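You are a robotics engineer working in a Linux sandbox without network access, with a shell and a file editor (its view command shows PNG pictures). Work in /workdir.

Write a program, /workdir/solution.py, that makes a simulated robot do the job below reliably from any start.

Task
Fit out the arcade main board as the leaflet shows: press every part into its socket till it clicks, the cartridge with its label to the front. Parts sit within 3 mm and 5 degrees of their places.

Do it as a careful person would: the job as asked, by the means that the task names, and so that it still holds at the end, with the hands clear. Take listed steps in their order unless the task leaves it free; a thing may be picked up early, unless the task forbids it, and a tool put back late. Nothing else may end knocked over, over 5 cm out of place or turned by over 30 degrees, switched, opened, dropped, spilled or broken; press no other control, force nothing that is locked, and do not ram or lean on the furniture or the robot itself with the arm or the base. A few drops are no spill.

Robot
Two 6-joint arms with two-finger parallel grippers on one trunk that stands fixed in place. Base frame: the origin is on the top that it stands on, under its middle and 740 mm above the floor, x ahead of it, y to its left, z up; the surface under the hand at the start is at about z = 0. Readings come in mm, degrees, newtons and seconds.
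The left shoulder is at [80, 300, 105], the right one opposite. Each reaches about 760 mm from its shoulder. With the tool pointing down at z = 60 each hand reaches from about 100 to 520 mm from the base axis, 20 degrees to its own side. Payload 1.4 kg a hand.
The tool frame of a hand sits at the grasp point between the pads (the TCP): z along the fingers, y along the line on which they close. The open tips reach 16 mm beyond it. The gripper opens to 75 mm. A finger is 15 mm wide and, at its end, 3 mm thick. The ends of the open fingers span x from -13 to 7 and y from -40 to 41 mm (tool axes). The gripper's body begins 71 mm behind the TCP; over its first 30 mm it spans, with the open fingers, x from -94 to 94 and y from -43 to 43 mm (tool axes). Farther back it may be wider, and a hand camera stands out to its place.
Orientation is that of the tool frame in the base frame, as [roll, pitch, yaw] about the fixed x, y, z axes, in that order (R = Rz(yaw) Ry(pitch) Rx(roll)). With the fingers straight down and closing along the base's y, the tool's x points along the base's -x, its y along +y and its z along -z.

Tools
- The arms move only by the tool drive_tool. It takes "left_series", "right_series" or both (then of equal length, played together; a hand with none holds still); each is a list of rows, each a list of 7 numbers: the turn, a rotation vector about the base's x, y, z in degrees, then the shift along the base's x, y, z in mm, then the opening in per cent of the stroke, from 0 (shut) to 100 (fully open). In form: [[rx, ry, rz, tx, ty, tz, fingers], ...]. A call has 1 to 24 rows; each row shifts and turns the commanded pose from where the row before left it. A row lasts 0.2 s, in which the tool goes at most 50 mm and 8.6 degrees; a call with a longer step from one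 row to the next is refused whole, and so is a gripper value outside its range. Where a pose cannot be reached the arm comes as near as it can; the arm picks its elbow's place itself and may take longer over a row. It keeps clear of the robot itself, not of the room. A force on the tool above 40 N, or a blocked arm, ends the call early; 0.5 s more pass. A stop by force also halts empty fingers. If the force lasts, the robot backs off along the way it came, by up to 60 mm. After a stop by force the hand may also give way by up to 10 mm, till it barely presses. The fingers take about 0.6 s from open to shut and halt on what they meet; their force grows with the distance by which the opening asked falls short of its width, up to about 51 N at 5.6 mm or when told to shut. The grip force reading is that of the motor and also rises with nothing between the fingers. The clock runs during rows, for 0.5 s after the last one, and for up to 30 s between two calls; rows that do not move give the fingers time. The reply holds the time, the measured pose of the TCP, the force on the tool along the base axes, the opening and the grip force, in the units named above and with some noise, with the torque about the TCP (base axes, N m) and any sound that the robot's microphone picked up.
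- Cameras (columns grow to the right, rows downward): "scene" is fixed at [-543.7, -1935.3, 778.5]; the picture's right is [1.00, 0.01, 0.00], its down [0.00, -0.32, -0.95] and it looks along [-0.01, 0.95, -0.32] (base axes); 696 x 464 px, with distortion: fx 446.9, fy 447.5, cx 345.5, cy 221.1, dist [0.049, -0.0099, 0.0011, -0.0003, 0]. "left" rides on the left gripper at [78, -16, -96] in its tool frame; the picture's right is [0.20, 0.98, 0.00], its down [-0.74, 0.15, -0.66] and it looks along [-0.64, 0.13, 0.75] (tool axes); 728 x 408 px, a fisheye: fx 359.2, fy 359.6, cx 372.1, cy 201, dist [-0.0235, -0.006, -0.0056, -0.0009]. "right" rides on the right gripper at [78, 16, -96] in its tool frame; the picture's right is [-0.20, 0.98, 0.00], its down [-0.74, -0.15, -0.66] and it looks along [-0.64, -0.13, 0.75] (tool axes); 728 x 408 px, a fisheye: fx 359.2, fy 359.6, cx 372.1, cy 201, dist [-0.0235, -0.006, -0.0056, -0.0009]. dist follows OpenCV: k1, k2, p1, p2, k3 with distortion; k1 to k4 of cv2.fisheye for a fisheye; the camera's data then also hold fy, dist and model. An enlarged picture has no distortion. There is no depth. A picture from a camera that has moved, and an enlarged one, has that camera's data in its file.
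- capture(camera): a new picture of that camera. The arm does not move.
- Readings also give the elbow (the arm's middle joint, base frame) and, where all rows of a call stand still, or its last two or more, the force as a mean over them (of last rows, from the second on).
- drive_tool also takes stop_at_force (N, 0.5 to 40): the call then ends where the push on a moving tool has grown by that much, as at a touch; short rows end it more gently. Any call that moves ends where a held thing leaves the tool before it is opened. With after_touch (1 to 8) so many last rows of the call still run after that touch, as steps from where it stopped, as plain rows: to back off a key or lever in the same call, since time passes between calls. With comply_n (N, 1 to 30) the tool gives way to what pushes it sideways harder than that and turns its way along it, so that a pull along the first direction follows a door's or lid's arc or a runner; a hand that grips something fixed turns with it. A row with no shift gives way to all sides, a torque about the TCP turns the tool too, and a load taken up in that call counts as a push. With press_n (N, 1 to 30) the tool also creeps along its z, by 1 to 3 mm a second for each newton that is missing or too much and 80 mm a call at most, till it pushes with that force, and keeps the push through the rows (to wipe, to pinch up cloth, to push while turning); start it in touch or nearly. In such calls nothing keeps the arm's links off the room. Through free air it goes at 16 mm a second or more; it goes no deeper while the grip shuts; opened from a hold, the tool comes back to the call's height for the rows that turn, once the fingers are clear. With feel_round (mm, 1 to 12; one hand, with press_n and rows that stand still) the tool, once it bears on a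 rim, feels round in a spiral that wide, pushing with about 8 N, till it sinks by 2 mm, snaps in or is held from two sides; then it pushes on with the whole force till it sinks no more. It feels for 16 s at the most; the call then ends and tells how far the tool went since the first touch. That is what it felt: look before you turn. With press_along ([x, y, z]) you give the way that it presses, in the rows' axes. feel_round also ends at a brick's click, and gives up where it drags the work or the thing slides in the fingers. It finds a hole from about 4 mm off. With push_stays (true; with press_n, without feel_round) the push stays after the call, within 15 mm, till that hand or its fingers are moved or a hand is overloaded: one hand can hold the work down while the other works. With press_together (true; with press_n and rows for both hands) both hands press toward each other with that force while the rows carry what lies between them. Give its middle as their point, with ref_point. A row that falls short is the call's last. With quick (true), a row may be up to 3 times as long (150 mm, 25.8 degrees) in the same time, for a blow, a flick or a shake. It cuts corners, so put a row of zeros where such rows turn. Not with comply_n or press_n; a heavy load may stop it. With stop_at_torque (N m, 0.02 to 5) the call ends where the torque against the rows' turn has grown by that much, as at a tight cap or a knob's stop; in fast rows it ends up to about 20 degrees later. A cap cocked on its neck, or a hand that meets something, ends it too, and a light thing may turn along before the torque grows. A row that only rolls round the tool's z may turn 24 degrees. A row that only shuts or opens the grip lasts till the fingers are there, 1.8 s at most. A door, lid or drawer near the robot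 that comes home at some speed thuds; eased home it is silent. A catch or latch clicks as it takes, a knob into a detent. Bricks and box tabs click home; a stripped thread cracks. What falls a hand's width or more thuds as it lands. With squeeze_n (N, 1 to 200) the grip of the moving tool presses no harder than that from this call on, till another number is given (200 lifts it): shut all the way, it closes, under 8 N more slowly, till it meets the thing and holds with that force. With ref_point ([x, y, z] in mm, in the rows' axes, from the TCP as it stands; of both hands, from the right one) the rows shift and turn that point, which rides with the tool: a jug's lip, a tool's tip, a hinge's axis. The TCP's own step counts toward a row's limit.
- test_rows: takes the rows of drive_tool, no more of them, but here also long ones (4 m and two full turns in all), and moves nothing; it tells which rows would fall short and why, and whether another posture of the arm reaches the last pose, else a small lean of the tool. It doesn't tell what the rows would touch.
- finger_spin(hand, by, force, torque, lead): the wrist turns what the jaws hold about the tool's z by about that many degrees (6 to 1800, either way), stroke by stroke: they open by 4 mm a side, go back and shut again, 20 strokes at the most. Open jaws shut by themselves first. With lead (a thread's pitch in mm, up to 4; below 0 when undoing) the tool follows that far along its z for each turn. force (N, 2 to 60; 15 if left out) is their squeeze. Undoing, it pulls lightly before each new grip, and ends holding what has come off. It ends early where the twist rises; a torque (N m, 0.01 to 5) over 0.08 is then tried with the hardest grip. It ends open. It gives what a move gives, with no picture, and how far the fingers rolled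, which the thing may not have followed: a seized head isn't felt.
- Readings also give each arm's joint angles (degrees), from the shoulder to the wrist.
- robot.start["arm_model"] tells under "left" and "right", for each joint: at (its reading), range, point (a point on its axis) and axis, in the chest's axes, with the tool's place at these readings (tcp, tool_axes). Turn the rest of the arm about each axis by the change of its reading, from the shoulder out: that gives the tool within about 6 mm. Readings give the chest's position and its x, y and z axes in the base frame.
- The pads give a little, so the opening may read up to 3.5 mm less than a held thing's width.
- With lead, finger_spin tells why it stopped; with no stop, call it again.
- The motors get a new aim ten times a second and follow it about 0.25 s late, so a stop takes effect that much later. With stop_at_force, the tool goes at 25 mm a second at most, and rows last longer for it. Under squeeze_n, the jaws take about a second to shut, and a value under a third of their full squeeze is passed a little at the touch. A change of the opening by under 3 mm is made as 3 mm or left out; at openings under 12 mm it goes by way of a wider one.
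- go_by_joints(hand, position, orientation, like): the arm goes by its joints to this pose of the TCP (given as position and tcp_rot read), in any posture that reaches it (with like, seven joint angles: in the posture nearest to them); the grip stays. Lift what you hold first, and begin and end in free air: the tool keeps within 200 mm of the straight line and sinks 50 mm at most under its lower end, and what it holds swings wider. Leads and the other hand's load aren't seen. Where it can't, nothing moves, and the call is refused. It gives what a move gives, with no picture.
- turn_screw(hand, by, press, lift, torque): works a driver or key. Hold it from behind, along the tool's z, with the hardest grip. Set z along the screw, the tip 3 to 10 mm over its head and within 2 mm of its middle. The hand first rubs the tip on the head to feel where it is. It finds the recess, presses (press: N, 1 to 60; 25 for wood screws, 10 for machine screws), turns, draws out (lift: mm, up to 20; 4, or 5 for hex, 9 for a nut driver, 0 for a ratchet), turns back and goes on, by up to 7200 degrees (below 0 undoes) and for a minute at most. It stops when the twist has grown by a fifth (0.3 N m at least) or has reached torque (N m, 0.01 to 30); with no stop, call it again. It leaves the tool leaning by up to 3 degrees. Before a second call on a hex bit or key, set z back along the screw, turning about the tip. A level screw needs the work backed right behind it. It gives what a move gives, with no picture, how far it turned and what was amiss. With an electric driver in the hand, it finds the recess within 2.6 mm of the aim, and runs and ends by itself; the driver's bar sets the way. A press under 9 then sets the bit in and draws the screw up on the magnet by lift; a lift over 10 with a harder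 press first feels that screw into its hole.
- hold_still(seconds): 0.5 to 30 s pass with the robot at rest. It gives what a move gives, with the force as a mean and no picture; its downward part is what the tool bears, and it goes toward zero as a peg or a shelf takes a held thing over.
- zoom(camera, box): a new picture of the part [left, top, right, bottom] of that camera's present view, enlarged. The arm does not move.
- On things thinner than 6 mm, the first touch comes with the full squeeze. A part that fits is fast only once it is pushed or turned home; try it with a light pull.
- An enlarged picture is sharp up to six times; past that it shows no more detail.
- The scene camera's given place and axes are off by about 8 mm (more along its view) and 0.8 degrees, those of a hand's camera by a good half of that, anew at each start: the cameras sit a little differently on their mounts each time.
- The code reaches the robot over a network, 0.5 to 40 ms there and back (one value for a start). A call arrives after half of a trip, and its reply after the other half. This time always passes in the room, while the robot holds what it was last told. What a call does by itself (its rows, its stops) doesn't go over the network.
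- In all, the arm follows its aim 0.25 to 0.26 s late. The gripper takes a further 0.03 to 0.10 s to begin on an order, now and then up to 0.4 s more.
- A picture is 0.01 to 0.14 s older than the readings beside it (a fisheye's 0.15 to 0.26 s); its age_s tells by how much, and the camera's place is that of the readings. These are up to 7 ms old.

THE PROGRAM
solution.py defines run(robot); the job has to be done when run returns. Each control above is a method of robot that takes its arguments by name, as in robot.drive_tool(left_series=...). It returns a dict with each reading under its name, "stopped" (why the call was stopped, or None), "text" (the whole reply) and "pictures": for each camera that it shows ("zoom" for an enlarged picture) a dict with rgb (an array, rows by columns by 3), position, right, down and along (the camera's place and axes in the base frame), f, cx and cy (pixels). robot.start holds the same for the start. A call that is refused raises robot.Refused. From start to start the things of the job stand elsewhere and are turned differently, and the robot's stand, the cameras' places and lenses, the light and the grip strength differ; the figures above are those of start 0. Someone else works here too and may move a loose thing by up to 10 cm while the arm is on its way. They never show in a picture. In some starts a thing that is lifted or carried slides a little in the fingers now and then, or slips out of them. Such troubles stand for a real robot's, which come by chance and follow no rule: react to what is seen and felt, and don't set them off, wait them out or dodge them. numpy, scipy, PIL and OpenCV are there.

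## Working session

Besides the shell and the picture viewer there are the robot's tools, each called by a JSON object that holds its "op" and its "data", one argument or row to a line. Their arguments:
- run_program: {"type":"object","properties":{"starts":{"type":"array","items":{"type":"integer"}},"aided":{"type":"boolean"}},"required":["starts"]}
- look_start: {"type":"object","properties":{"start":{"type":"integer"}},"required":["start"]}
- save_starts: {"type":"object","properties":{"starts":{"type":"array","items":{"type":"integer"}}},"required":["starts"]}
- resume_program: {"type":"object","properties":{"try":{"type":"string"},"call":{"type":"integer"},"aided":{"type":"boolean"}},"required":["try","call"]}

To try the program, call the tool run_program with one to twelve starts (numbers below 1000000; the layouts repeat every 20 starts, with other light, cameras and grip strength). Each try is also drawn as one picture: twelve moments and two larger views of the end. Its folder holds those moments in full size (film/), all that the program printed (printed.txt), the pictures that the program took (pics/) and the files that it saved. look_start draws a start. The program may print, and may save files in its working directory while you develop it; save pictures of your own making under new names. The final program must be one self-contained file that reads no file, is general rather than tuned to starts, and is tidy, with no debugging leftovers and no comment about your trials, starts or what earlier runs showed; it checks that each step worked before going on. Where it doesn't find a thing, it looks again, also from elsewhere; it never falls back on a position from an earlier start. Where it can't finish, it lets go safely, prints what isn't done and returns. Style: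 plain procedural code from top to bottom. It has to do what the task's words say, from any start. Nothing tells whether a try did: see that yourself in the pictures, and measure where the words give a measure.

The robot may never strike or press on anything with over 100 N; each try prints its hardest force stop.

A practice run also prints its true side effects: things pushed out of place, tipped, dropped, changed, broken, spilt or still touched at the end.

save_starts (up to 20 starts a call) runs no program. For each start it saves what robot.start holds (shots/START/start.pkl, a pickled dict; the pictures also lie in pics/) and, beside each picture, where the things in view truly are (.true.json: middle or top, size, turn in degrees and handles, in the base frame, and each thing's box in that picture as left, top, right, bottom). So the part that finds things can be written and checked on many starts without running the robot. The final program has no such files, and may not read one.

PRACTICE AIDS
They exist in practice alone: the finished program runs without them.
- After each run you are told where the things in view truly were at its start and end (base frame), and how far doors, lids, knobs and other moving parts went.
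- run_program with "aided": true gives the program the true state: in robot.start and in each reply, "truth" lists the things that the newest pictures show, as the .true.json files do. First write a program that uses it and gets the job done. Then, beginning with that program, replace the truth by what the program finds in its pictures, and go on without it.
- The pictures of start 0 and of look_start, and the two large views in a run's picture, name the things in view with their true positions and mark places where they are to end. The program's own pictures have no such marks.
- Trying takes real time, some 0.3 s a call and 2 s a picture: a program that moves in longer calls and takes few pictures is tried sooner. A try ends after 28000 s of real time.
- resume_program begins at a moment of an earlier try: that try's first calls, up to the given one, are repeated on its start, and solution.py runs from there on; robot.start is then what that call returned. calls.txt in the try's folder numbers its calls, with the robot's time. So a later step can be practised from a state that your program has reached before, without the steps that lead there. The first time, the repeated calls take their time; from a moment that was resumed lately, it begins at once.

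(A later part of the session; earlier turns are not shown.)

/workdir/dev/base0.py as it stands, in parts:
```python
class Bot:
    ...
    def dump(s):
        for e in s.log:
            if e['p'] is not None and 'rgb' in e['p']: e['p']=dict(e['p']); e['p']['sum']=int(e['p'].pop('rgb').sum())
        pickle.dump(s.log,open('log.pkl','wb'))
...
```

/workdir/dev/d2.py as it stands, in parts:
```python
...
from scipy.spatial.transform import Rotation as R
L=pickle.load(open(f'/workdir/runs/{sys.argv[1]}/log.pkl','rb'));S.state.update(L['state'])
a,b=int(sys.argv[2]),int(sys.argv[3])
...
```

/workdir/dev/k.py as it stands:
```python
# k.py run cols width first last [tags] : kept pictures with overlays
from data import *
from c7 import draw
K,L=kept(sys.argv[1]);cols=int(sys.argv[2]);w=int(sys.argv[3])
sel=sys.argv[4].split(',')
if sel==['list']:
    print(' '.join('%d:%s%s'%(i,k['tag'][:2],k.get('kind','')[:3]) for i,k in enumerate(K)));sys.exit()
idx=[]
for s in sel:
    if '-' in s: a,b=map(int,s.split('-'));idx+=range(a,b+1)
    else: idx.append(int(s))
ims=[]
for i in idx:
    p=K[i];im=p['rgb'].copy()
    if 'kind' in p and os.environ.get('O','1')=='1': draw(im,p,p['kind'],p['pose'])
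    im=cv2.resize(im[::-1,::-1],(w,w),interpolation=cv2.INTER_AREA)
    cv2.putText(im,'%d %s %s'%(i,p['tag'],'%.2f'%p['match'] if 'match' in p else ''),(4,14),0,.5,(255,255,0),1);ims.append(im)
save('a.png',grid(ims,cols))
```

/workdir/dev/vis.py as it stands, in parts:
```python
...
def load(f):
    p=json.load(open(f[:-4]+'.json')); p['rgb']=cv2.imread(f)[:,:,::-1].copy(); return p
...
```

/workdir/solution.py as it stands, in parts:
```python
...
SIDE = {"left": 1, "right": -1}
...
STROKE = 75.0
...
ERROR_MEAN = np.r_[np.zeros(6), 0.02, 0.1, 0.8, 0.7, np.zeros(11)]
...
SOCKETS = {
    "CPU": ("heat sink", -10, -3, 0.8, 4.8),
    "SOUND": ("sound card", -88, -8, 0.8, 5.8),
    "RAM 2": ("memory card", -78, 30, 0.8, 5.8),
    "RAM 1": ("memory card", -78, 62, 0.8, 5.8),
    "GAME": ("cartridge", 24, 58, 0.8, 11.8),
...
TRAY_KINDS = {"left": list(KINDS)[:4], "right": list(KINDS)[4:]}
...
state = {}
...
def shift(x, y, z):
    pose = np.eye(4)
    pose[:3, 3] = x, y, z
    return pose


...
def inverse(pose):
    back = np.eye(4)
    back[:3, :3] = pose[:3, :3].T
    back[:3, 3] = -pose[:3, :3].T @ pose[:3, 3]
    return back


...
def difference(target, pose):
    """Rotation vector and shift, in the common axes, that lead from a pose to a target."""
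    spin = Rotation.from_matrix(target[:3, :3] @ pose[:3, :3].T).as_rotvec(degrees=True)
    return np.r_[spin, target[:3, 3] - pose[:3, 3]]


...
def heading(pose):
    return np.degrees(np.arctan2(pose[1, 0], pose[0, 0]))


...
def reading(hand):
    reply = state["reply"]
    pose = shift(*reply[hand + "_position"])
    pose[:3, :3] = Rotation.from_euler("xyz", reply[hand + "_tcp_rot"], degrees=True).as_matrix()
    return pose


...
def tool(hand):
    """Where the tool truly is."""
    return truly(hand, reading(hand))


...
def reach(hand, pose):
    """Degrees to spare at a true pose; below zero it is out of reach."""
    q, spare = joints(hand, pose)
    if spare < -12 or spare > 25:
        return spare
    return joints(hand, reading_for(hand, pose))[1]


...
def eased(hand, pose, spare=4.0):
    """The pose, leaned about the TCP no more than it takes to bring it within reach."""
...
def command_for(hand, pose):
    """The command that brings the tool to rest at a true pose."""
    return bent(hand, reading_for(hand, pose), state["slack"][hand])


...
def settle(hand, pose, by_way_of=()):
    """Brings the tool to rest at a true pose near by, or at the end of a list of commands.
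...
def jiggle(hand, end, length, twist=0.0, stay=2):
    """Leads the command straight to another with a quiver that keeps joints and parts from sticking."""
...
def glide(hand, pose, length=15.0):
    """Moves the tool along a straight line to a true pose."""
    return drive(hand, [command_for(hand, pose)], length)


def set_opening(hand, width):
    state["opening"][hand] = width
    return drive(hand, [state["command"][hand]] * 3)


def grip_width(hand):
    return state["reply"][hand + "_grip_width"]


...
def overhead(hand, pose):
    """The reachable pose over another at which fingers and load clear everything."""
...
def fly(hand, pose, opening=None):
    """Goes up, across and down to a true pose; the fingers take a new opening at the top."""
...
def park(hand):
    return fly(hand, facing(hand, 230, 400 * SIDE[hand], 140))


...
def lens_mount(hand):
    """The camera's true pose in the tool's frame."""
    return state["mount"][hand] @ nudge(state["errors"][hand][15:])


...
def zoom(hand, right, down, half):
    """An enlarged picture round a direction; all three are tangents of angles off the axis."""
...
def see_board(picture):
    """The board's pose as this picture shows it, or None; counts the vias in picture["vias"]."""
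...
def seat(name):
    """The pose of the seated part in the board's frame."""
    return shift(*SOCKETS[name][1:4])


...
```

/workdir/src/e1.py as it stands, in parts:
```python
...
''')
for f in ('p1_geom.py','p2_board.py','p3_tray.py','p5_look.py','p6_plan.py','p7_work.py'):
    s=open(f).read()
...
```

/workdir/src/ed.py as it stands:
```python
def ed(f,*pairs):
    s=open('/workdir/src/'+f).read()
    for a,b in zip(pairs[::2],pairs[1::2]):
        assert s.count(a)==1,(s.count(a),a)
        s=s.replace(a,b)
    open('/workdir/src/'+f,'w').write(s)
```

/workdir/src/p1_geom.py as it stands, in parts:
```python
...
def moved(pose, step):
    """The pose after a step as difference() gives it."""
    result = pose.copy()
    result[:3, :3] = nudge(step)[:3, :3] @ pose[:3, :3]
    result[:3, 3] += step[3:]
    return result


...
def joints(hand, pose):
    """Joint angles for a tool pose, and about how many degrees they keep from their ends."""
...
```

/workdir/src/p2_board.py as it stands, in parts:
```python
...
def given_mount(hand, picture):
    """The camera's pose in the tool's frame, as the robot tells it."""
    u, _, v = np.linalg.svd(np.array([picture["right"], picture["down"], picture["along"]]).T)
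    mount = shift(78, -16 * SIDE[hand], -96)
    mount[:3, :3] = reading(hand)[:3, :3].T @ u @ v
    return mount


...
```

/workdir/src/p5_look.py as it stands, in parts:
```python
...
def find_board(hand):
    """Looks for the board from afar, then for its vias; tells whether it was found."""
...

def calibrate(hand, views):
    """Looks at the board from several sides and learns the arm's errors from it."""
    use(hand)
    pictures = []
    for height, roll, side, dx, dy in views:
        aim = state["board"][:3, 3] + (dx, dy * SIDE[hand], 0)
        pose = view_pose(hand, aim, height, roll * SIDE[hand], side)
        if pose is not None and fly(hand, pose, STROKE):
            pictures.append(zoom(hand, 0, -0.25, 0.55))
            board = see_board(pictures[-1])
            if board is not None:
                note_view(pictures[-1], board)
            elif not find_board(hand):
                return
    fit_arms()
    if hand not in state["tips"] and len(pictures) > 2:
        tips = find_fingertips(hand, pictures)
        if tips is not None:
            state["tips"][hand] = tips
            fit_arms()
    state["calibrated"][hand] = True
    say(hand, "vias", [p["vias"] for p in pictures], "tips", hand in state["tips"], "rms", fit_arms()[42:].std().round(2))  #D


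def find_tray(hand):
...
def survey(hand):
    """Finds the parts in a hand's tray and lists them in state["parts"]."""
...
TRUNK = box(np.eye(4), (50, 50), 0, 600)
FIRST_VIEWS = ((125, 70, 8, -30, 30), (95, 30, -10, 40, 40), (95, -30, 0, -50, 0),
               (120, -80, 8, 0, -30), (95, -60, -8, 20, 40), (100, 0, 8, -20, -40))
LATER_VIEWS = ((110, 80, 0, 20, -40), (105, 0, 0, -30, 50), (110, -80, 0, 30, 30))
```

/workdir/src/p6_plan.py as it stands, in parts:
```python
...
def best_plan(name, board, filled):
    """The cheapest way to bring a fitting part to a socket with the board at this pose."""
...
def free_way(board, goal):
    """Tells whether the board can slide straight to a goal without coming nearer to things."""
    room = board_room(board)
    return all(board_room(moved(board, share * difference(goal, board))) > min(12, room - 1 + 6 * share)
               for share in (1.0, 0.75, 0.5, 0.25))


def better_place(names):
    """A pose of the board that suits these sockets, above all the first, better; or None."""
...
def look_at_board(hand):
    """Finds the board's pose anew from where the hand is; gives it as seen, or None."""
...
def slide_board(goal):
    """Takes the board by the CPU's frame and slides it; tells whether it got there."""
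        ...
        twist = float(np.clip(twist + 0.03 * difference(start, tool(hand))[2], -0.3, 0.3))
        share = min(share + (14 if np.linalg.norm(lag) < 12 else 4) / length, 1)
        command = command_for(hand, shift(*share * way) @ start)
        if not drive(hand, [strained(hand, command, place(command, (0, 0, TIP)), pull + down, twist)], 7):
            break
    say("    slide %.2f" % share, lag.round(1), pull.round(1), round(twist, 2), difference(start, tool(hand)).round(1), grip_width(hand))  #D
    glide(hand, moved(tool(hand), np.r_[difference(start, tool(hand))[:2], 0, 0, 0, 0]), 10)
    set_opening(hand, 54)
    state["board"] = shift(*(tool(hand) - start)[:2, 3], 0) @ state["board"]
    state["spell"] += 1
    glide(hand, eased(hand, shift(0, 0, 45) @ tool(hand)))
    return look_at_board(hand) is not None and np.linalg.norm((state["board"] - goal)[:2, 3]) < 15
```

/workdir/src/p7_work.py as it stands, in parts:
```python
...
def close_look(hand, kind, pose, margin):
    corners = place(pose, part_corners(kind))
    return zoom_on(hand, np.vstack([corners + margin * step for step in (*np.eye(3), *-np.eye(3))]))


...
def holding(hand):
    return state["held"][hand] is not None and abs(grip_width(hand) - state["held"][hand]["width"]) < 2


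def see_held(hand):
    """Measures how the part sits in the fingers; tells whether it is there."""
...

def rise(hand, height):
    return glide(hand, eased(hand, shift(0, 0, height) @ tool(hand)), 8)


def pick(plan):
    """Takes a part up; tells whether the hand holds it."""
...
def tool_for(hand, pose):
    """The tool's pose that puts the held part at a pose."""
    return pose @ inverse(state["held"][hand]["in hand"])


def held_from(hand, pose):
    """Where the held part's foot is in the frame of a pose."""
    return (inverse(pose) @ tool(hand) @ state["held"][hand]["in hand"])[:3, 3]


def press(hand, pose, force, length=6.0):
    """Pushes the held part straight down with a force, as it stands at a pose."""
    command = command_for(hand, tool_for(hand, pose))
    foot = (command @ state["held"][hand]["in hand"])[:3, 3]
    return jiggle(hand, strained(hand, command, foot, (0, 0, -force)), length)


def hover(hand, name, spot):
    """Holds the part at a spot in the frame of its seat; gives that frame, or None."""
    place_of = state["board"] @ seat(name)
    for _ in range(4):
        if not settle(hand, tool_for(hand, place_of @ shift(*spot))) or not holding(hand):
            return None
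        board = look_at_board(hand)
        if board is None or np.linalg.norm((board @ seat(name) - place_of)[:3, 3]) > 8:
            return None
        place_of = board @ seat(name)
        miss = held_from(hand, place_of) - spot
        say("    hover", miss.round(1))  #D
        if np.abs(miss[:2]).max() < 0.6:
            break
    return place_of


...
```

```bash
cd /workdir/src; cat > e2.py <<'E'
from ed import ed
s=open('p7_work.py').read()
a=s.index('def hover(');
s=s[:a]+'''def approach(name, hand):
    """Brings the held part low over its socket; tells whether it got there."""
    part, height = state["held"][hand], SOCKETS[name][4] - SOCKETS[name][3] + 17
    for _ in range(4):
        before = state["board"]
        if not fly(hand, overhead(hand, tool_for(hand, before @ seat(name)))) or not holding(hand):
            return False
        if look_at_board(hand) is None and not find_board(hand):
            return False
        if np.linalg.norm((state["board"] - before)[:2, 3]) < 12:
            before = state["board"]
            if not see_held(hand) or reach(hand, tool_for(hand, before @ seat(name))) < 0.5:
                return False
            if not settle(hand, eased(hand, tool_for(hand, before @ seat(name) @ shift(0, 0, height)), 1.0)):
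                return False
            if look_at_board(hand) is not None and np.linalg.norm((state["board"] - before)[:2, 3]) < 8:
                return True
    return False


def hover(hand, name, spot):
    """Holds the part at a spot in the frame of its seat; gives that frame, or None."""
    place_of = state["board"] @ seat(name)
    for _ in range(4):
        if not settle(hand, tool_for(hand, place_of @ shift(*spot))) or not holding(hand):
            return None
        board = look_at_board(hand)
        if board is None or np.linalg.norm((board @ seat(name) - place_of)[:3, 3]) > 8:
            return None
        place_of = board @ seat(name)
        miss = held_from(hand, place_of) - spot
        say("    hover", miss.round(1))  #D
        if np.abs(miss[:2]).max() < 0.7:
            break
    return place_of


def insert(name, hand):
    """Brings the held part over its socket and presses it home; tells whether it is fast."""
    part, depth = state["held"][hand], SOCKETS[name][4] - SOCKETS[name][3]
    place_of, hard_pushes = None, 0
    for attempt, (along, across) in enumerate(SEARCH):
        if place_of is None and not approach(name, hand) or not see_held(hand):
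            return False
        offset = inverse(part["in hand"])[:2, :2] @ (along, across)
        place_of = hover(hand, name, (*offset, depth + 3.5))
        if place_of is None:
            continue
        state["clicked"] = False
        jiggle(hand, command_for(hand, tool_for(hand, place_of @ shift(*offset, depth - 1))), 1.2, stay=0)
        say("    down", held_from(hand, place_of).round(1), state["reply"][hand + "_contact_force"])  #D
        for force in (4, 6, 12, 18, 24, 28):
            height = np.clip(held_from(hand, place_of)[2], 0, depth)
            if not press(hand, place_of @ shift(*offset, height), force):
                break
            proud = held_from(hand, place_of)[2] - depth
            say("    push", force, held_from(hand, place_of).round(1), "of", depth, state["reply"][hand + "_contact_force"])  #D
            if state["clicked"] or force >= 6 and proud > -1.2 and (attempt % 3 != 2 or force > 6):
                break
        press(hand, place_of @ shift(*held_from(hand, place_of)), 1, 12)
        proud = held_from(hand, place_of)[2] - depth
        if DEBUG > 1 or not state["clicked"]:  #D
            look_at_board(hand); keep(close_look(hand, part["kind"], tool(hand) @ part["in hand"], 5), "seated" if state["clicked"] else "touch", kind=part["kind"], pose=tool(hand) @ part["in hand"], name=name)  #D
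        say("    rest", held_from(hand, place_of).round(1), "attempt", attempt, "CLICK" * int(state["clicked"]))  #D
        TALLY.append((name, attempt, force, bool(state["clicked"])))  #D
        if state["clicked"]:
            return True
        if proud > -0.5:
            ray = (part["in hand"] - lens_mount(hand))[:3, 3]
            part["in hand"] = shift(*ray * min(proud + 0.5, 2.5) / -(tool(hand)[2, :3] @ ray)) @ part["in hand"]
        jiggle(hand, command_for(hand, tool_for(hand, place_of @ shift(*offset, depth + 4))), 2.5, twist=0.8)
        hard_pushes += force > 20
        if hard_pushes == 2:
            return False
    return False


# Where the part is tried next, along and across the fingers, as long as it meets the socket's rim.
SEARCH = ((0, 0), (0, 0), (0, 0), (1.5, 0), (-1.5, 0), (0, 1.2), (0, -1.2), (3, 0), (-3, 0))


def let_go(hand):
    state["held"][hand] = None
    set_opening(hand, max(grip_width(hand) + 8, 13))
    jiggle(hand, command_for(hand, eased(hand, shift(0, 0, 32) @ tool(hand), 1.0)), 6, stay=0)


def put_back(hand):
    """Sets the held part down where it was taken from."""
    pose = state["held"][hand]["pose"]
    if holding(hand) and fly(hand, eased(hand, shift(0, 0, 14) @ tool_for(hand, pose), 1.0)):
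        jiggle(hand, command_for(hand, tool_for(hand, pose)), 1.5, twist=0.8)
        press(hand, pose @ shift(0, 0, max(held_from(hand, pose)[2], 0)), 2)
    let_go(hand)
'''
s=s.replace('''def rise(hand, height):
    return glide(hand, eased(hand, shift(0, 0, height) @ tool(hand)), 8)


''','')
open('p7_work.py','w').write(s)
ed('p5_look.py','def calibrate(hand, views):','def calibrate(hand):','in views:\n        aim','in VIEWS:\n        aim',
'FIRST_VIEWS = ((125, 70, 8, -30, 30), (95, 30, -10, 40, 40), (95, -30, 0, -50, 0),\n               (120','VIEWS = ((125, 70, 8, -30, 30), (95, 30, -10, 40, 40), (95, -30, 0, -50, 0),\n         (120',
'LATER_VIEWS = ((110, 80, 0, 20, -40), (105, 0, 0, -30, 50), (110, -80, 0, 30, 30))\n','')
ed('p6_plan.py','''    state["board"] = shift(*(tool(hand) - start)[:2, 3], 0) @ state["board"]
''','''    state["board"] = shift(*(tool(hand) - start)[:2, 3], 0) @ state["board"]
    state["slid"] = state["slid"] + (tool(hand) - start)[:2, 3]
''')
E
python3 e2.py
cat > p9_run.py <<'E'


# ---------------------------------------------------------------------------------------------
# The job

def get_bearings():
    """Finds board, trays and parts; tells whether all that the work needs is known."""
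    park("right")
    for hand in (*SIDE, *SIDE):
        if not state["calibrated"][hand] and find_board(hand):
            calibrate(hand)
    if not all(state["calibrated"].values()):
        return False
    for hand in reversed(SIDE):
        if not find_tray(hand):
            return False
        survey(hand)
    return True


def plan_for(name, look_ahead):
    """A plan for a socket, after sliding the board if that is needed or worth it; or None."""
    for attempt in range(3):
        for part in state["parts"]:
            part.pop("options", None)
        plan = best_plan(name, state["board"], state["filled"])
        if plan["cost"] < 1000 and (attempt or not look_ahead):
            break
        goal = better_place(list(SOCKETS)[list(SOCKETS).index(name):])
        if goal is None:
            break
        before = state["board"]  #D
        if not slide_board(goal):
            find_board(state["busy"])
        say("SLIDE", before[:2, 3].round(), goal[:2, 3], state["board"][:2, 3].round(), round(heading(state["board"])))  #D
    say(name, {k: float(v) for k, v in plan.items() if k in ("cost", "quarter", "lean", "opening")}, "call", len(state["robot"].log))  #D
    return plan if plan["cost"] < 1000 else None


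def fit_socket(name):
    """Gets a part into a socket, in several attempts if need be."""
    kind = SOCKETS[name][0]
    hand = "left" if kind in TRAY_KINDS["left"] else "right"
    for attempt in range(4):
        plan = plan_for(name, kind == TRAY_KINDS[hand][0] and attempt == 0)
        if plan and pick(plan) and insert(name, hand):
            state["filled"].append(name)
            let_go(hand)
            if DEBUG > 1: keep(close_look(hand, kind, state["board"] @ seat(name), 25), "after", name=name)  #D
            return
        say("  FAILED", name); print("FAILED", name, "plan", bool(plan), "held", bool(state["held"][hand]), "call", len(state["robot"].log))  #D
        if state["held"][hand]:
            put_back(hand)
        find_tray(hand)
        survey(hand)


def return_board():
    """Slides the board back by as much as the robot has slid it."""
    for _ in range(3):
        goals = [shift(*-share * state["slid"], 0) @ state["board"] for share in (1.0, 0.9, 0.8, 0.7, 0.6)]
        goals = [goal for goal in goals if free_way(state["board"], goal)]
        if np.linalg.norm(state["slid"]) < 25 or not goals:
            return
        if not slide_board(goals[0]):
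            find_board(state["busy"])
        say("RETURN", goals[0][:2, 3].round(), state["board"][:2, 3].round(), round(heading(state["board"])), state["slid"].round())  #D


def run(robot):
    state.clear()
    state.update(robot=robot, reply=robot.start, board=None, slid=np.zeros(2), views=[], spell=0, tips={},
                 trays={}, parts=[], filled=[], grasps={}, busy=None, clicked=False)
    for key, value in dict(opening=STROKE, errors=ERROR_MEAN, calibrated=False, held=None, slack=np.zeros(6)).items():
        state[key] = dict.fromkeys(SIDE, value)
    state["command"] = {hand: reading(hand) for hand in SIDE}
    state["mount"] = {hand: given_mount(hand, robot.start["pictures"][hand]) for hand in SIDE}
    if get_bearings():
        for name in SOCKETS:
            fit_socket(name)
        return_board()
    park(state["busy"])
    missing = [f"{kind} in {name}" for name, (kind, *_) in SOCKETS.items() if name not in state["filled"]]
    print("Not done: " + ", ".join(missing) if missing else "All parts have clicked home.")
E
cat > dev_tail.py <<'E'


import pickle, traceback
DEBUG = 1
KEPT, TALLY, SAID = [], [], []
def say(*a): SAID.append(' '.join(map(str, a)))
def keep(picture, tag, **more):
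    KEPT.append(dict({k: v for k, v in picture.items() if k not in ('rgb', 'maps')}, tag=tag, n=COUNT[0], **more))
    say('      [%d]' % (len(KEPT) - 1), tag)
COUNT = [0]
class Recorder:
    def __init__(s, robot): s.robot = robot; s.start = robot.start; s.log = []; s.Refused = robot.Refused; s.states = {}
    def __getattr__(s, name):
        def call(**kw):
            r = getattr(s.robot, name)(**kw)
            slim = dict(r); slim['pictures'] = {c: {k: v for k, v in p.items() if k != 'rgb'} for c, p in r.get('pictures', {}).items()}
            COUNT[0] += len(slim['pictures'])
            s.log.append((name, kw, slim)); return r
        return call
main = globals().get('test', run)
def snapshot():
    return pickle.dumps({k: v for k, v in state.items() if k not in ('robot', 'reply', 'edges')})
_fit_socket = fit_socket
def fit_socket(name):
    state['robot'].states[name] = len(state['robot'].log), snapshot()
    _fit_socket(name)
def run(robot):
    np.set_printoptions(suppress=True, linewidth=200)
    rec = Recorder(robot); KEPT.clear(); TALLY.clear(); SAID.clear(); COUNT[0] = 0
    try: main(rec)
    finally:
        print('pecks', ' '.join('%s:%d/%d%s' % (n, a, f, '' if c else '-') for n, a, f, c in TALLY if a or not c), '| slips', sum('SLIP' in l for l in SAID), 'stops', sum('DRIVE' in l for l in SAID), 'calls', len(rec.log), 'pics', COUNT[0])
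        open('debug.txt', 'w').write('\n'.join(SAID) + '\n')
        start = dict(robot.start); start['pictures'] = {c: {k: v for k, v in p.items() if k != 'rgb'} for c, p in start.get('pictures', {}).items()}
        pickle.dump(dict(start=start, log=rec.log, kept=KEPT, states=rec.states, state={k: v for k, v in state.items() if k not in ('robot', 'reply')}), open('log.pkl', 'wb'))
E
cat > build.sh <<'E'
#!/bin/sh
cd /workdir/src; cat p[0-9]_*.py "$@" dev_tail.py > ../solution.py; python3 -m py_compile ../solution.py
E
./build.sh; ls p[0-9]_*; grep -n "print(" ../solution.py | cut -c1-100
```

```text
p0_head.py
p1_geom.py
p2_board.py
p3_tray.py
p4_parts.py
p5_look.py
p6_plan.py
p7_work.py
p9_run.py
1586:        say("  FAILED", name); print("FAILED", name, "plan", bool(plan), "held", bool(state["he
1619:    print("Not done: " + ", ".join(missing) if missing else "All parts have clicked home.")
1651:        print('pecks', ' '.join('%s:%d/%d%s' % (n, a, f, '' if c else '-') for n, a, f, c in TA
```

{"op": "run_program", "data": {
  "starts": [42,43,44]
}}

```text
start 42: the program crashed; ended at 1243 s after 660 calls; force stops 0; side effects: none; picture: runs/015_start42/film.png
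truly, at the start (base frame, mm): arcade main board middle [253.0, 24.0, 16.0], turned -72.0 degrees; volume knob middle [320.0, -293.0, 14.0], turned -90.0 degrees; large heat sink middle [223.0, 239.0, 17.0], turned -89.0 degrees; memory card middle [333.0, 319.0, 21.0], turned -89.0 degrees; memory card middle [277.0, 318.0, 21.0], turned -89.0 degrees; sound card middle [217.0, 323.0, 23.0], turned -89.0 degrees; blue relay middle [236.0, -250.0, 20.0], turned -63.0 degrees; blue relay middle [210.0, -293.0, 20.0], turned -90.0 degrees; red fuse middle [275.0, -262.0, 16.0], turned 137.0 degrees; orange fuse middle [258.0, -197.0, 16.0], turned -90.0 degrees; terminal plug middle [291.0, -191.0, 17.0], turned 28.0 degrees; terminal plug middle [320.0, -245.0, 17.0], turned -90.0 degrees; wireless dongle middle [258.0, -293.0, 23.0], turned -90.0 degrees; game cartridge middle [313.0, 237.0, 36.0], turned -89.0 degrees; card tray middle [268.0, 282.0, 7.0], turned -89.0 degrees; component tray middle [270.0, -245.0, 7.0], turned -90.0 degrees
truly, at the end (base frame, mm): arcade main board middle [253.0, 24.0, 16.0], turned -72.0 degrees; volume knob middle [224.0, -80.0, 32.0], turned -161.0 degrees; large heat sink middle [247.0, 33.0, 28.0], turned -72.0 degrees; memory card middle [288.0, 117.0, 32.0], turned -72.0 degrees; memory card middle [258.0, 107.0, 32.0], turned -72.0 degrees; sound card middle [219.0, 105.0, 34.0], turned -72.0 degrees; blue relay middle [194.0, 32.0, 30.0], turned -72.0 degrees; blue relay middle [172.0, 100.0, 30.0], turned -72.0 degrees; blue relay middle [183.0, 66.0, 30.0], turned -72.0 degrees; red fuse middle [287.0, -254.0, 8.0], turned 115.0 degrees; orange fuse middle [214.0, -37.0, 26.0], turned -72.0 degrees; terminal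 plug middle [296.0, -63.0, 27.0], turned -72.0 degrees; terminal plug middle [336.0, -50.0, 27.0], turned -72.0 degrees; wireless dongle middle [267.0, -273.0, 14.0], turned 6.0 degrees; game cartridge middle [316.0, 19.0, 47.0], turned -72.0 degrees; component tray middle [270.0, -245.0, 7.0], turned -90.0 degrees
FAILED RAM 1 plan True held True call 185
FAILED RAM 1 plan True held True call 254
FAILED USB plan True held True call 377
FAILED USB plan True held False call 398
FAILED USB plan True held False call 424
FAILED USB plan False held False call 437
FAILED 10 A plan False held False call 647
pecks RAM 1:0/28- RAM 1:1/28- RAM 1:0/28- RAM 1:1/28- USB:0/28- USB:1/28- | slips 5 stops 0 calls 660 pics 238
Traceback (most recent call last):
  File "solution.py", line 1649, in run
    try: main(rec)
         ~~~~^^^^^
  File "solution.py", line 1615, in run
    fit_socket(name)
    ~~~~~~~~~~^^^^^^
  File "solution.py", line 1645, in fit_socket
    _fit_socket(name)
    ~~~~~~~~~~~^^^^^^
  File "solution.py", line 1590, in fit_socket
    survey(hand)
    ~~~~~~^^^^^^
  File "solution.py", line 1123, in survey
    nested = (np.abs(skews) < 4.5) & [part["kind"] != "knob" for part in found]
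             ~~~~~~~~~~~~~~~~~~~~~~^~~~~~~~~~~~~~~~~~~~~~~~~~~~~~~~~~~~~~~~~~~~
TypeError: ufunc 'bitwise_and' not supported for the input types, and the inputs could not be safely coerced to any supported types according to the casting rule ''safe''

start 43: the program ran to its end; ended at 960 s after 518 calls; force stops 0; side effects: none; picture: runs/015_start43/film.png
truly, at the start (base frame, mm): arcade main board middle [227.0, -15.0, 16.0], turned -168.0 degrees; volume knob middle [320.0, -293.0, 14.0], turned -90.0 degrees; large heat sink middle [224.0, 237.0, 17.0], turned -95.0 degrees; memory card middle [341.0, 306.0, 21.0], turned -95.0 degrees; memory card middle [285.0, 310.0, 21.0], turned -95.0 degrees; sound card middle [226.0, 321.0, 23.0], turned -95.0 degrees; blue relay middle [210.0, -245.0, 20.0], turned -90.0 degrees; blue relay middle [210.0, -293.0, 20.0], turned -90.0 degrees; red fuse middle [292.0, -201.0, 16.0], turned -86.0 degrees; orange fuse middle [258.0, -197.0, 16.0], turned -90.0 degrees; terminal plug middle [320.0, -197.0, 17.0], turned -90.0 degrees; terminal plug middle [320.0, -245.0, 17.0], turned -90.0 degrees; wireless dongle middle [258.0, -293.0, 23.0], turned -90.0 degrees; game cartridge middle [313.0, 227.0, 36.0], turned -95.0 degrees; card tray middle [272.0, 275.0, 7.0], turned -95.0 degrees; component tray middle [270.0, -245.0, 7.0], turned -90.0 degrees
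truly, at the end (base frame, mm): arcade main board middle [233.0, -15.0, 16.0], turned -167.0 degrees; volume knob middle [131.0, 23.0, 32.0], turned 105.0 degrees; large heat sink middle [242.0, -10.0, 28.0], turned -166.0 degrees; memory card middle [316.0, -26.0, 32.0], turned -166.0 degrees; memory card middle [323.0, -57.0, 32.0], turned -166.0 degrees; sound card middle [317.0, 13.0, 34.0], turned -166.0 degrees; blue relay middle [280.0, 52.0, 31.0], turned -166.0 degrees; blue relay middle [316.0, 60.0, 30.0], turned -166.0 degrees; blue relay middle [246.0, 44.0, 30.0], turned -166.0 degrees; red fuse middle [208.0, 37.0, 27.0], turned -167.0 degrees; orange fuse middle [175.0, 29.0, 26.0], turned -166.0 degrees; terminal plug middle [143.0, -51.0, 27.0], turned -166.0 degrees; terminal plug middle [152.0, -91.0, 27.0], turned -166.0 degrees; wireless dongle middle [133.0, -12.0, 33.0], turned -166.0 degrees; game cartridge middle [223.0, -77.0, 47.0], turned -166.0 degrees; yellow t-shirt middle [249.0, 517.0, 32.0], its own corners (two of the hem, then the upper outer ends) [[245.0, 596.0, 1.0], [253.0, 524.0, 1.0], [151.0, 468.0, 1.0], [326.0, 572.0, 1.0]], the middle of its top edge [227.0, 433.0, 5.0], 20% lying open
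All parts have clicked home.
pecks  | slips 3 stops 0 calls 518 pics 176

start 44: the program ran to its end; ended at 1424 s after 706 calls; force stops 0; side effects: none; picture: runs/015_start44/film.png
truly, at the start (base frame, mm): arcade main board middle [300.0, -153.0, 16.0], turned -178.0 degrees; volume knob middle [356.0, -452.0, 14.0], turned 45.0 degrees; large heat sink middle [311.0, 83.0, 17.0], turned 165.0 degrees; memory card middle [387.0, 166.0, 21.0], turned -97.0 degrees; memory card middle [331.0, 173.0, 21.0], turned -97.0 degrees; sound card middle [273.0, 186.0, 23.0], turned -97.0 degrees; blue relay middle [280.0, -351.0, 20.0], turned 37.0 degrees; blue relay middle [260.0, -395.0, 20.0], turned -90.0 degrees; blue relay middle [260.0, -443.0, 20.0], turned -90.0 degrees; red fuse middle [345.0, -398.0, 16.0], turned -98.0 degrees; orange fuse middle [321.0, -351.0, 16.0], turned -123.0 degrees; terminal plug middle [370.0, -347.0, 17.0], turned -90.0 degrees; terminal plug middle [370.0, -395.0, 17.0], turned -90.0 degrees; wireless dongle middle [308.0, -443.0, 23.0], turned -90.0 degrees; game cartridge middle [356.0, 88.0, 36.0], turned -97.0 degrees; yellow t-shirt middle [299.0, 367.0, 32.0], its own corners (two of the hem, then the upper outer ends) [[295.0, 446.0, 1.0], [303.0, 374.0, 1.0], [201.0, 318.0, 1.0], [376.0, 422.0, 1.0]], the middle of its top edge [277.0, 283.0, 5.0], 20% lying open
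truly, at the end (base frame, mm): arcade main board middle [300.0, -146.0, 16.0], turned -178.0 degrees; volume knob middle [209.0, -89.0, 32.0], turned -132.0 degrees; large heat sink middle [311.0, 83.0, 17.0], turned 165.0 degrees; memory card middle [379.0, -174.0, 32.0], turned -178.0 degrees; memory card middle [380.0, -206.0, 32.0], turned 2.0 degrees; sound card middle [388.0, -136.0, 34.0], turned -178.0 degrees; blue relay middle [397.0, -90.0, 30.0], turned 1.0 degrees; blue relay middle [361.0, -91.0, 30.0], turned -179.0 degrees; blue relay middle [325.0, -92.0, 30.0], turned 1.0 degrees; red fuse middle [286.0, -91.0, 27.0], turned -179.0 degrees; orange fuse middle [253.0, -91.0, 26.0], turned -179.0 degrees; terminal plug middle [206.0, -205.0, 28.0], turned -179.0 degrees; terminal plug middle [205.0, -163.0, 27.0], turned -179.0 degrees; wireless dongle middle [203.0, -123.0, 33.0], turned -179.0 degrees; game cartridge middle [278.0, -204.0, 47.0], turned -178.0 degrees; yellow t-shirt middle [299.0, 367.0, 32.0], its own corners (two of the hem, then the upper outer ends) [[295.0, 446.0, 1.0], [303.0, 374.0, 1.0], [201.0, 318.0, 1.0], [376.0, 422.0, 1.0]], the middle of its top edge [277.0, 283.0, 5.0], 20% lying open
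FAILED CPU plan True held True call 135
FAILED CPU plan True held True call 209
FAILED CPU plan True held True call 277
FAILED CPU plan False held False call 298
Not done: heat sink in CPU
pecks CPU:0/28- CPU:1/28- CPU:0/28- CPU:1/28- CPU:0/28- CPU:1/28- | slips 5 stops 0 calls 706 pics 237
```

```bash
cd /workdir/runs; awk '/^RAM 1/{c++} c==1' 015_start42/debug.txt | cut -c1-170 | head -60
```

```text
RAM 1 {'cost': 8.0, 'opening': 15.0, 'quarter': 0.0, 'lean': -10.0} call 138
      [34] standing
    standing 0.55 [-0.   0.   0.1 -1.1 -0.3 -0. ] z 5.0
      [35] standing
    standing 0.49 [-0.  -0.   0.  -0.6  0.  -0. ] z 5.0
      [36] standing
    standing 0.50 [-0.  -0.   0.2 -0.2  0.1  0. ] z 5.0
    miss [-0.4  0.3  0.3]
    lifted [ 0.  -0.1  0.  -1.7  0.  -0.4] [-1.5, -0.5, -1.4]
      [37] held
    held 0.55 [ 0.  -0.  -0.2 -0.2 -0.3  0.1] 0.54 [ 0.  -0.5 -0.1 -1.2 -0.2  1.2]  3.1
      [38] board
      [39] held
    held 0.65 [ 0.1  0.  -0.   0.  -0.  -0. ] 0.65 [ 0.2  0.1 -0.1  0.1 -0.1 -0.1]  3.1
      [40] board
      [41] held
    held 0.66 [ 0.1 -0.  -0.   0.  -0.1 -0. ] 0.66 [ 0.1 -0.1 -0.  -0.1 -0.   0.2]  3.1
      [42] board
    hover [-0.4 -1.3  0. ]
      [43] board
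    hover [-0.1 -0.5 -0.3]
    down [ 0.1 -0.4  6.3] [0.1, -0.3, 0.6]
    push 4 [-1.8 -0.8  4.7] of 6.0 [-1.1, 0.0, 1.9]
    push 6 [-1.7 -1.   4.5] of 6.0 [1.1, -0.6, 5.9]
    push 12 [-2.1 -1.6  3.4] of 6.0 [2.0, -1.7, 13.2]
    push 18 [-2.5 -1.4  2.2] of 6.0 [-2.3, -2.7, 17.6]
    push 24 [-3.3 -2.6 -1.4] of 6.0 [2.5, -3.6, 22.0]
    push 28 [-3.8 -3.2 -4.8] of 6.0 [0.0, -3.2, 27.0]
      [44] board
      [45] touch
    rest [-0.4 -0.7  1.9] attempt 0 
      [46] held
    held 0.58 [ 0.2  0.3  0.1 -0.1  0.1 -0.2] 0.63 [ 0.1  3.6  0.   1.4 -0.1 -0.9]  3.1
      [47] board
    hover [-1.  -1.   0.4]
      [48] board
    hover [ 0.3  0.2 -0.3]
    down [-0.1  0.8  4.9] [2.0, -1.3, -0.1]
    push 4 [-1.7 -0.   1.7] of 6.0 [-1.8, 0.5, 1.4]
    push 6 [-1.7 -0.2  1.3] of 6.0 [-1.0, 0.5, 5.7]
    push 12 [-1.7 -0.2  0.8] of 6.0 [1.4, -2.0, 12.8]
    push 18 [-2.4 -0.4 -0.1] of 6.0 [0.2, -3.5, 18.1]
    push 24 [-4.4 -1.9 -2.2] of 6.0 [0.4, 0.3, 23.8]
    push 28 [-5.7 -3.3 -5.1] of 6.0 [-0.2, -1.7, 25.8]
      [49] board
      [50] touch
    rest [-1.4  0.3  2. ] attempt 1 
  FAILED RAM 1
tray 0.87 [259.5 287. ] -90
      [51] tray
      [52] tray
      [53] tray
  found heat sink []
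  found sound card []
  found memory card [([324.0, 322.0, 6.0], 88, np.float64(0.58))]
   front cartridge [0.  0.7] [0.   1.01]
  found cartridge [([302.0, 240.0, 5.0], 92, np.float64(0.67))]
    memory card z 5.8 skew -1.7
    cartridge z 4.8 skew 2.0
```

```bash
cd /workdir/dev; python3 k.py 015_start42 3 560 41,44,45,46,49,50
```

```text
(no output)
```

View /workdir/v/a.png

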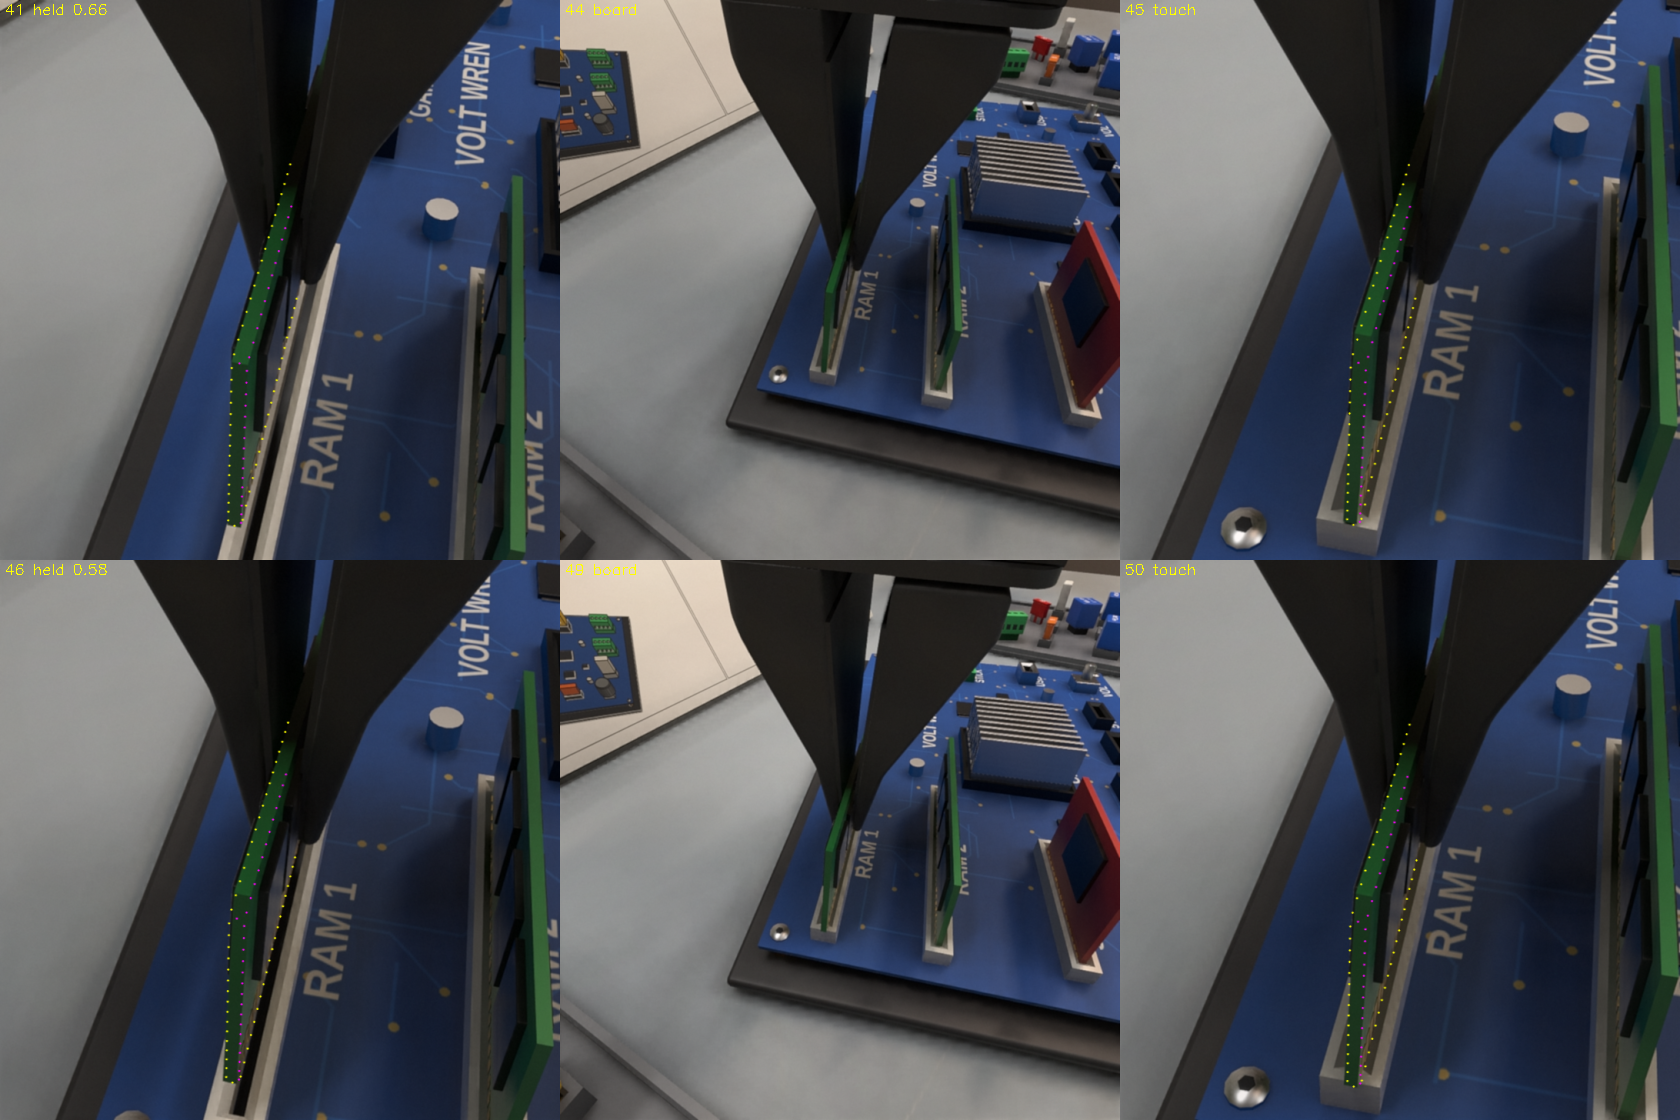

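```bash
cd /workdir/dev; cat > m5.py <<'E'
from data import *
from scipy.spatial.transform import Rotation as R
run,hand,a,b=sys.argv[1],sys.argv[2],int(sys.argv[3]),int(sys.argv[4])
L=pickle.load(open(f'/workdir/runs/{run}/log.pkl','rb'));S.state.update(L['state'])
def rd(r):
    T=np.eye(4);T[:3,3]=r[hand+'_position'];T[:3,:3]=R.from_euler('xyz',r[hand+'_tcp_rot'],degrees=True).as_matrix();return T
cmd=rd(L['start'])
for i,(name,kw,r) in enumerate(L['log']):
    if name!='drive_tool' or hand+'_series' not in kw: continue
    for row in kw[hand+'_series']: cmd=S.moved(cmd,np.array(row[:6]))
    if a<=i+1<=b:
        q=S.joints(hand,rd(r))[0];qc=S.joints(hand,cmd)[0]
        print(i+1,len(kw[hand+'_series']),'q',q.round(1),'c-q',(qc-q).round(1),r[hand+'_contact_force'],r[hand+'_ft_torque'],rd(r)[:3,3],[l for l in r['text'].splitlines() if not l.startswith(("left","right","clock","chest"))])
E
python3 m5.py 015_start42 left 162 184 | cut -c1-230
```

```text
162 6 q [-40.7   6.   24.4 -39.8  -6.2 -29.8] c-q [ 0.3  2.4  2.2 -0.  -0.6 -0.4] [2.0, -1.7, 13.2] [0.36, 0.12, -0.02] [282.9 113.3  50.6] []
163 6 q [-40.6   6.1  24.6 -40.   -6.2 -29.7] c-q [ 0.3  3.6  3.5  0.3 -0.7 -0.4] [-2.3, -2.7, 17.6] [0.53, 0.16, 0.16] [283.  113.7  49.4] []
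164 6 q [-40.9   6.5  25.  -40.3  -6.  -29.5] c-q [ 0.6  4.5  4.5  0.7 -0.9 -0.7] [2.5, -3.6, 22.0] [0.51, 0.16, 0.06] [281.6 113.8  45.7] []
165 5 q [-40.8   6.4  26.  -41.4  -6.1 -29.7] c-q [ 0.5  5.6  4.7  1.5 -0.7 -0.6] [0.0, -3.2, 27.0] [0.35, 0.04, 0.09] [280.9 114.2  42.3] []
166 8 q [-40.6   4.8  26.  -41.9  -6.4 -29.9] c-q [ 0.1  0.9  1.  -0.8 -0.5 -0.1] [0.7, -0.4, 4.9] [0.24, 0.06, 0.02] [283.8 112.5  49.3] []
169 11 q [-40.4   5.5  23.5 -39.3  -6.8 -30.4] c-q [ 0.1  0.1 -0.3  0.1 -0.1  0.3] [-0.7, -0.1, -0.8] [-0.02, 0.02, -0.02] [285.7 110.9  56.8] []
171 10 q [-40.4   4.8  24.2 -39.3  -7.  -30.2] c-q [ 0.1  0.4 -0.4 -0.4  0.1  0.2] [-0.1, 0.9, -1.5] [-0.01, -0.01, 0.0] [282.7 112.4  57.1] []
173 10 q [-40.5   5.2  23.9 -39.4  -6.7 -30.1] c-q [ 0.1  0.1 -0.1 -0.4 -0.1  0.1] [0.3, 0.1, -1.0] [-0.04, 0.03, 0.01] [284.5 111.4  56.6] []
175 5 q [-40.3   5.1  25.  -40.8  -6.9 -30. ] c-q [-0.2  0.4 -0.4 -0.1  0.   0.1] [2.0, -1.3, -0.1] [0.0, -0.04, -0.03] [284.9 112.1  52.3] []
176 5 q [-40.4   5.4  25.4 -41.1  -6.7 -30.1] c-q [-0.1  0.9  0.1  0.4 -0.1  0.1] [-1.8, 0.5, 1.4] [0.02, 0.0, -0.02] [283.7 113.1  49. ] []
177 5 q [-40.6   5.3  25.7 -41.4  -6.4 -30. ] c-q [ 0.1  1.7  0.7  0.1 -0.4  0. ] [-1.0, 0.5, 5.7] [0.13, 0.02, -0.01] [283.4 113.   48.6] []
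178 6 q [-40.5   5.6  25.5 -41.2  -6.5 -29.9] c-q [ 0.1  2.6  2.3  0.3 -0.3 -0.1] [1.4, -2.0, 12.8] [0.37, 0.11, 0.0] [283.5 112.9  48.1] []
179 6 q [-40.5   5.4  25.9 -41.5  -6.4 -29.9] c-q [ 0.1  4.   3.2  0.9 -0.4 -0. ] [0.2, -3.5, 18.1] [0.2, 0.01, 0.04] [283.1 113.5  47.1] []
180 6 q [-40.6   5.6  26.2 -41.4  -6.4 -29.8] c-q [ 0.1  5.1  4.3  1.  -0.4 -0.1] [0.4, 0.3, 23.8] [-0.09, -0.08, 0.01] [281.2 114.8  45. ] []
181 5 q [-40.8   5.8  26.7 -41.8  -6.3 -29.9] c-q [ 0.3  5.8  4.5  1.7 -0.4 -0.1] [-0.2, -1.7, 25.8] [0.34, 0.0, 0.01] [279.5 115.4  42. ] []
182 8 q [-40.7   3.8  27.2 -42.9  -6.2 -29.8] c-q [ 0.3  1.2  0.9 -0.4 -0.7 -0.2] [0.9, -1.5, 6.6] [0.27, 0.1, 0.03] [283.3 113.2  49.4] []
```

```bash
cd /workdir/runs; awk '/^CPU/{c++} c==1' 015_start44/debug.txt | cut -c1-170 | head -58; grep SLIDE 015_start4*/debug.txt
```

```text
CPU {'cost': 61.56021921084462, 'opening': 51.0, 'quarter': 2.0, 'lean': -30.0} call 88
      [10] standing
    standing 0.67 [-0.  -0.1 -0.1  0.5 -1.1  0.1] z 5.1
      [11] standing
    standing 0.54 [ 0.  -0.1 -0.1  1.1 -0.   0.1] z 5.2
      [12] standing
    standing 0.52 [ 0.  -0.  -0.   1.9 -0.   0.1] z 5.3
    miss [-0.9  0.8  0.9]
    lifted [ 0.2 -0.  -0.1 -1.   1.7 -1.7] [-1.5, 1.4, -0.9]
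      [13] held
    held 0.51 [-0.   0.1  0.  -0.   0.  -0. ] 0.51 [-0.1  0.   0.  -0.2  0.1  0.2]  39.1
      [14] board
      [15] held
    held 0.53 [-0.   0.4  0.1  0.4  0.   0.1] 0.53 [-0.1  0.4  0.   0.1  0.   0.6]  39.1
      [16] board
      [17] held
    held 0.50 [-0.   0.3  0.  -0.1  0.  -0. ] 0.50 [-0.1 -3.   0.1 -1.6 -0.  -0.6]  39.1
      [18] board
    hover [-0.6  0.4 -0.4]
    down [ 0.3 -1.3  4.7] [-0.3, 0.0, -1.0]
    push 4 [ 1.9 -1.3  3.1] of 5.0 [0.4, 0.0, 4.1]
    push 6 [ 1.7 -1.7  2.6] of 5.0 [-0.9, 3.3, 4.7]
    push 12 [ 4.8 -2.2  1.1] of 5.0 [0.5, 2.2, 11.7]
    push 18 [ 6.5 -2.7 -0.6] of 5.0 [2.3, -2.1, 19.4]
    push 24 [ 7.6 -5.1 -4.8] of 5.0 [0.9, -0.6, 24.1]
    push 28 [ 8.7 -5.7 -8.7] of 5.0 [0.3, -0.6, 27.0]
      [19] board
      [20] touch
    rest [ 2.7 -0.6  3.3] attempt 0 
      [21] held
    held 0.48 [-0.1 -0.6  0.1 -1.6  0.1 -0.4] 0.54 [-0.1  2.3  0.1  0.5  0.1 -0.8] SLIP 39.1
      [22] board
    hover [ 2.3  0.1 -1. ]
      [23] board
    hover [-0.6  0.1  0.1]
    down [-0.9 -0.2  5.3] [1.4, -5.7, 0.4]
    push 4 [ 1.3 -0.1  3.6] of 5.0 [0.3, -1.0, 4.3]
    push 6 [ 1.4 -0.2  3.2] of 5.0 [0.6, -1.7, 6.7]
    push 12 [ 3.4 -1.5  1.4] of 5.0 [0.9, -0.6, 11.4]
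    push 18 [ 5.1 -1.9 -0.7] of 5.0 [1.7, -1.8, 18.3]
    push 24 [ 6.7 -4.1 -4.7] of 5.0 [0.4, -0.4, 24.8]
    push 28 [  6.7  -5.4 -10.7] of 5.0 [1.7, -2.9, 25.7]
      [24] board
      [25] touch
    rest [ 0.6 -0.3  0.9] attempt 1 
  FAILED CPU
tray 0.71 [304.  137.5] -98
tray 0.71 [304.  137.5] -98
tray 0.88 [302.1 134.7] -98
      [26] tray
      [27] tray
      [28] tray
  found heat sink [([299.0, 78.0, 5.0], 166, np.float64(0.51))]
  found sound card [([261.0, 181.0, 7.0], 83, np.float64(0.74))]
  found memory card [([375.0, 161.0, 6.0], 83, np.float64(0.58)), ([319.0, 167.0, 6.0], 83, np.float64(0.54))]
   front cartridge [0.  0.7] [0.   1.06]
  found cartridge [([343.0, 83.0, 7.0], 84, np.float64(0.68))]
    heat sink z 5.4 skew 83.3
015_start43/debug.txt:SLIDE [223. -18.] [270. -20.] [262. -18.] -167
015_start44/debug.txt:SLIDE [ 282. -148.] [230. -80.] [230. -85.] -178
```

```bash
cd /workdir/src; cat > resume.py <<'E'
# resume.py RUN NAME [test.py]: builds a solution.py that goes on from before that socket
import sys,pickle,base64,zlib,subprocess
L=pickle.load(open(f'/workdir/runs/{sys.argv[1]}/log.pkl','rb'))
call,snap=L['states'][sys.argv[2]]
open('/tmp/r.py','w').write(f'''

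def restore(robot):
    import base64, zlib
    state.clear(); state.update(pickle.loads(zlib.decompress(base64.b64decode({base64.b64encode(zlib.compress(snap))!r}))))
    state.update(robot=robot, reply=robot.start)
FIRST = {sys.argv[2]!r}
def test(robot):
    restore(robot)
    names = list(SOCKETS)[list(SOCKETS).index(FIRST):]
    for name in names[:HOWMANY]: fit_socket(name)
HOWMANY = 1
''')
subprocess.run(['./build.sh','/tmp/r.py',*sys.argv[3:]],check=True)
print('resume at call',call)
E
cat > t_push.py <<'E'

_press = press
def press(hand, pose, force, length=6.0):
    ok = _press(hand, pose, force, length)
    if force >= 6 or force == 1:
        name = FIRST; board0 = state["board"]
        picture = zoom(hand, 0, -0.15, 0.7); board = see_board(picture); keep(picture, "board", board=board)
        if board is not None:
            true = inverse(board @ seat(name)) @ tool(hand) @ state["held"][hand]["in hand"]
            read = inverse(LAST[0]) @ tool(hand) @ state["held"][hand]["in hand"]
            say("   F", force, "seen", difference(true, np.eye(4)).round(1), "read", difference(read, np.eye(4)).round(1), picture["vias"], state["reply"][hand + "_contact_force"])
    return ok
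LAST = [None]
_hover = hover
def hover(hand, name, spot):
    LAST[0] = _hover(hand, name, spot); return LAST[0]
def test(robot):
    restore(robot)
    plan = plan_for(FIRST, False)
    pick(plan) and insert(FIRST, plan["part"]["hand"])
E
python3 resume.py 015_start42 "RAM 1" t_push.py
```

```text
resume at call 138
```

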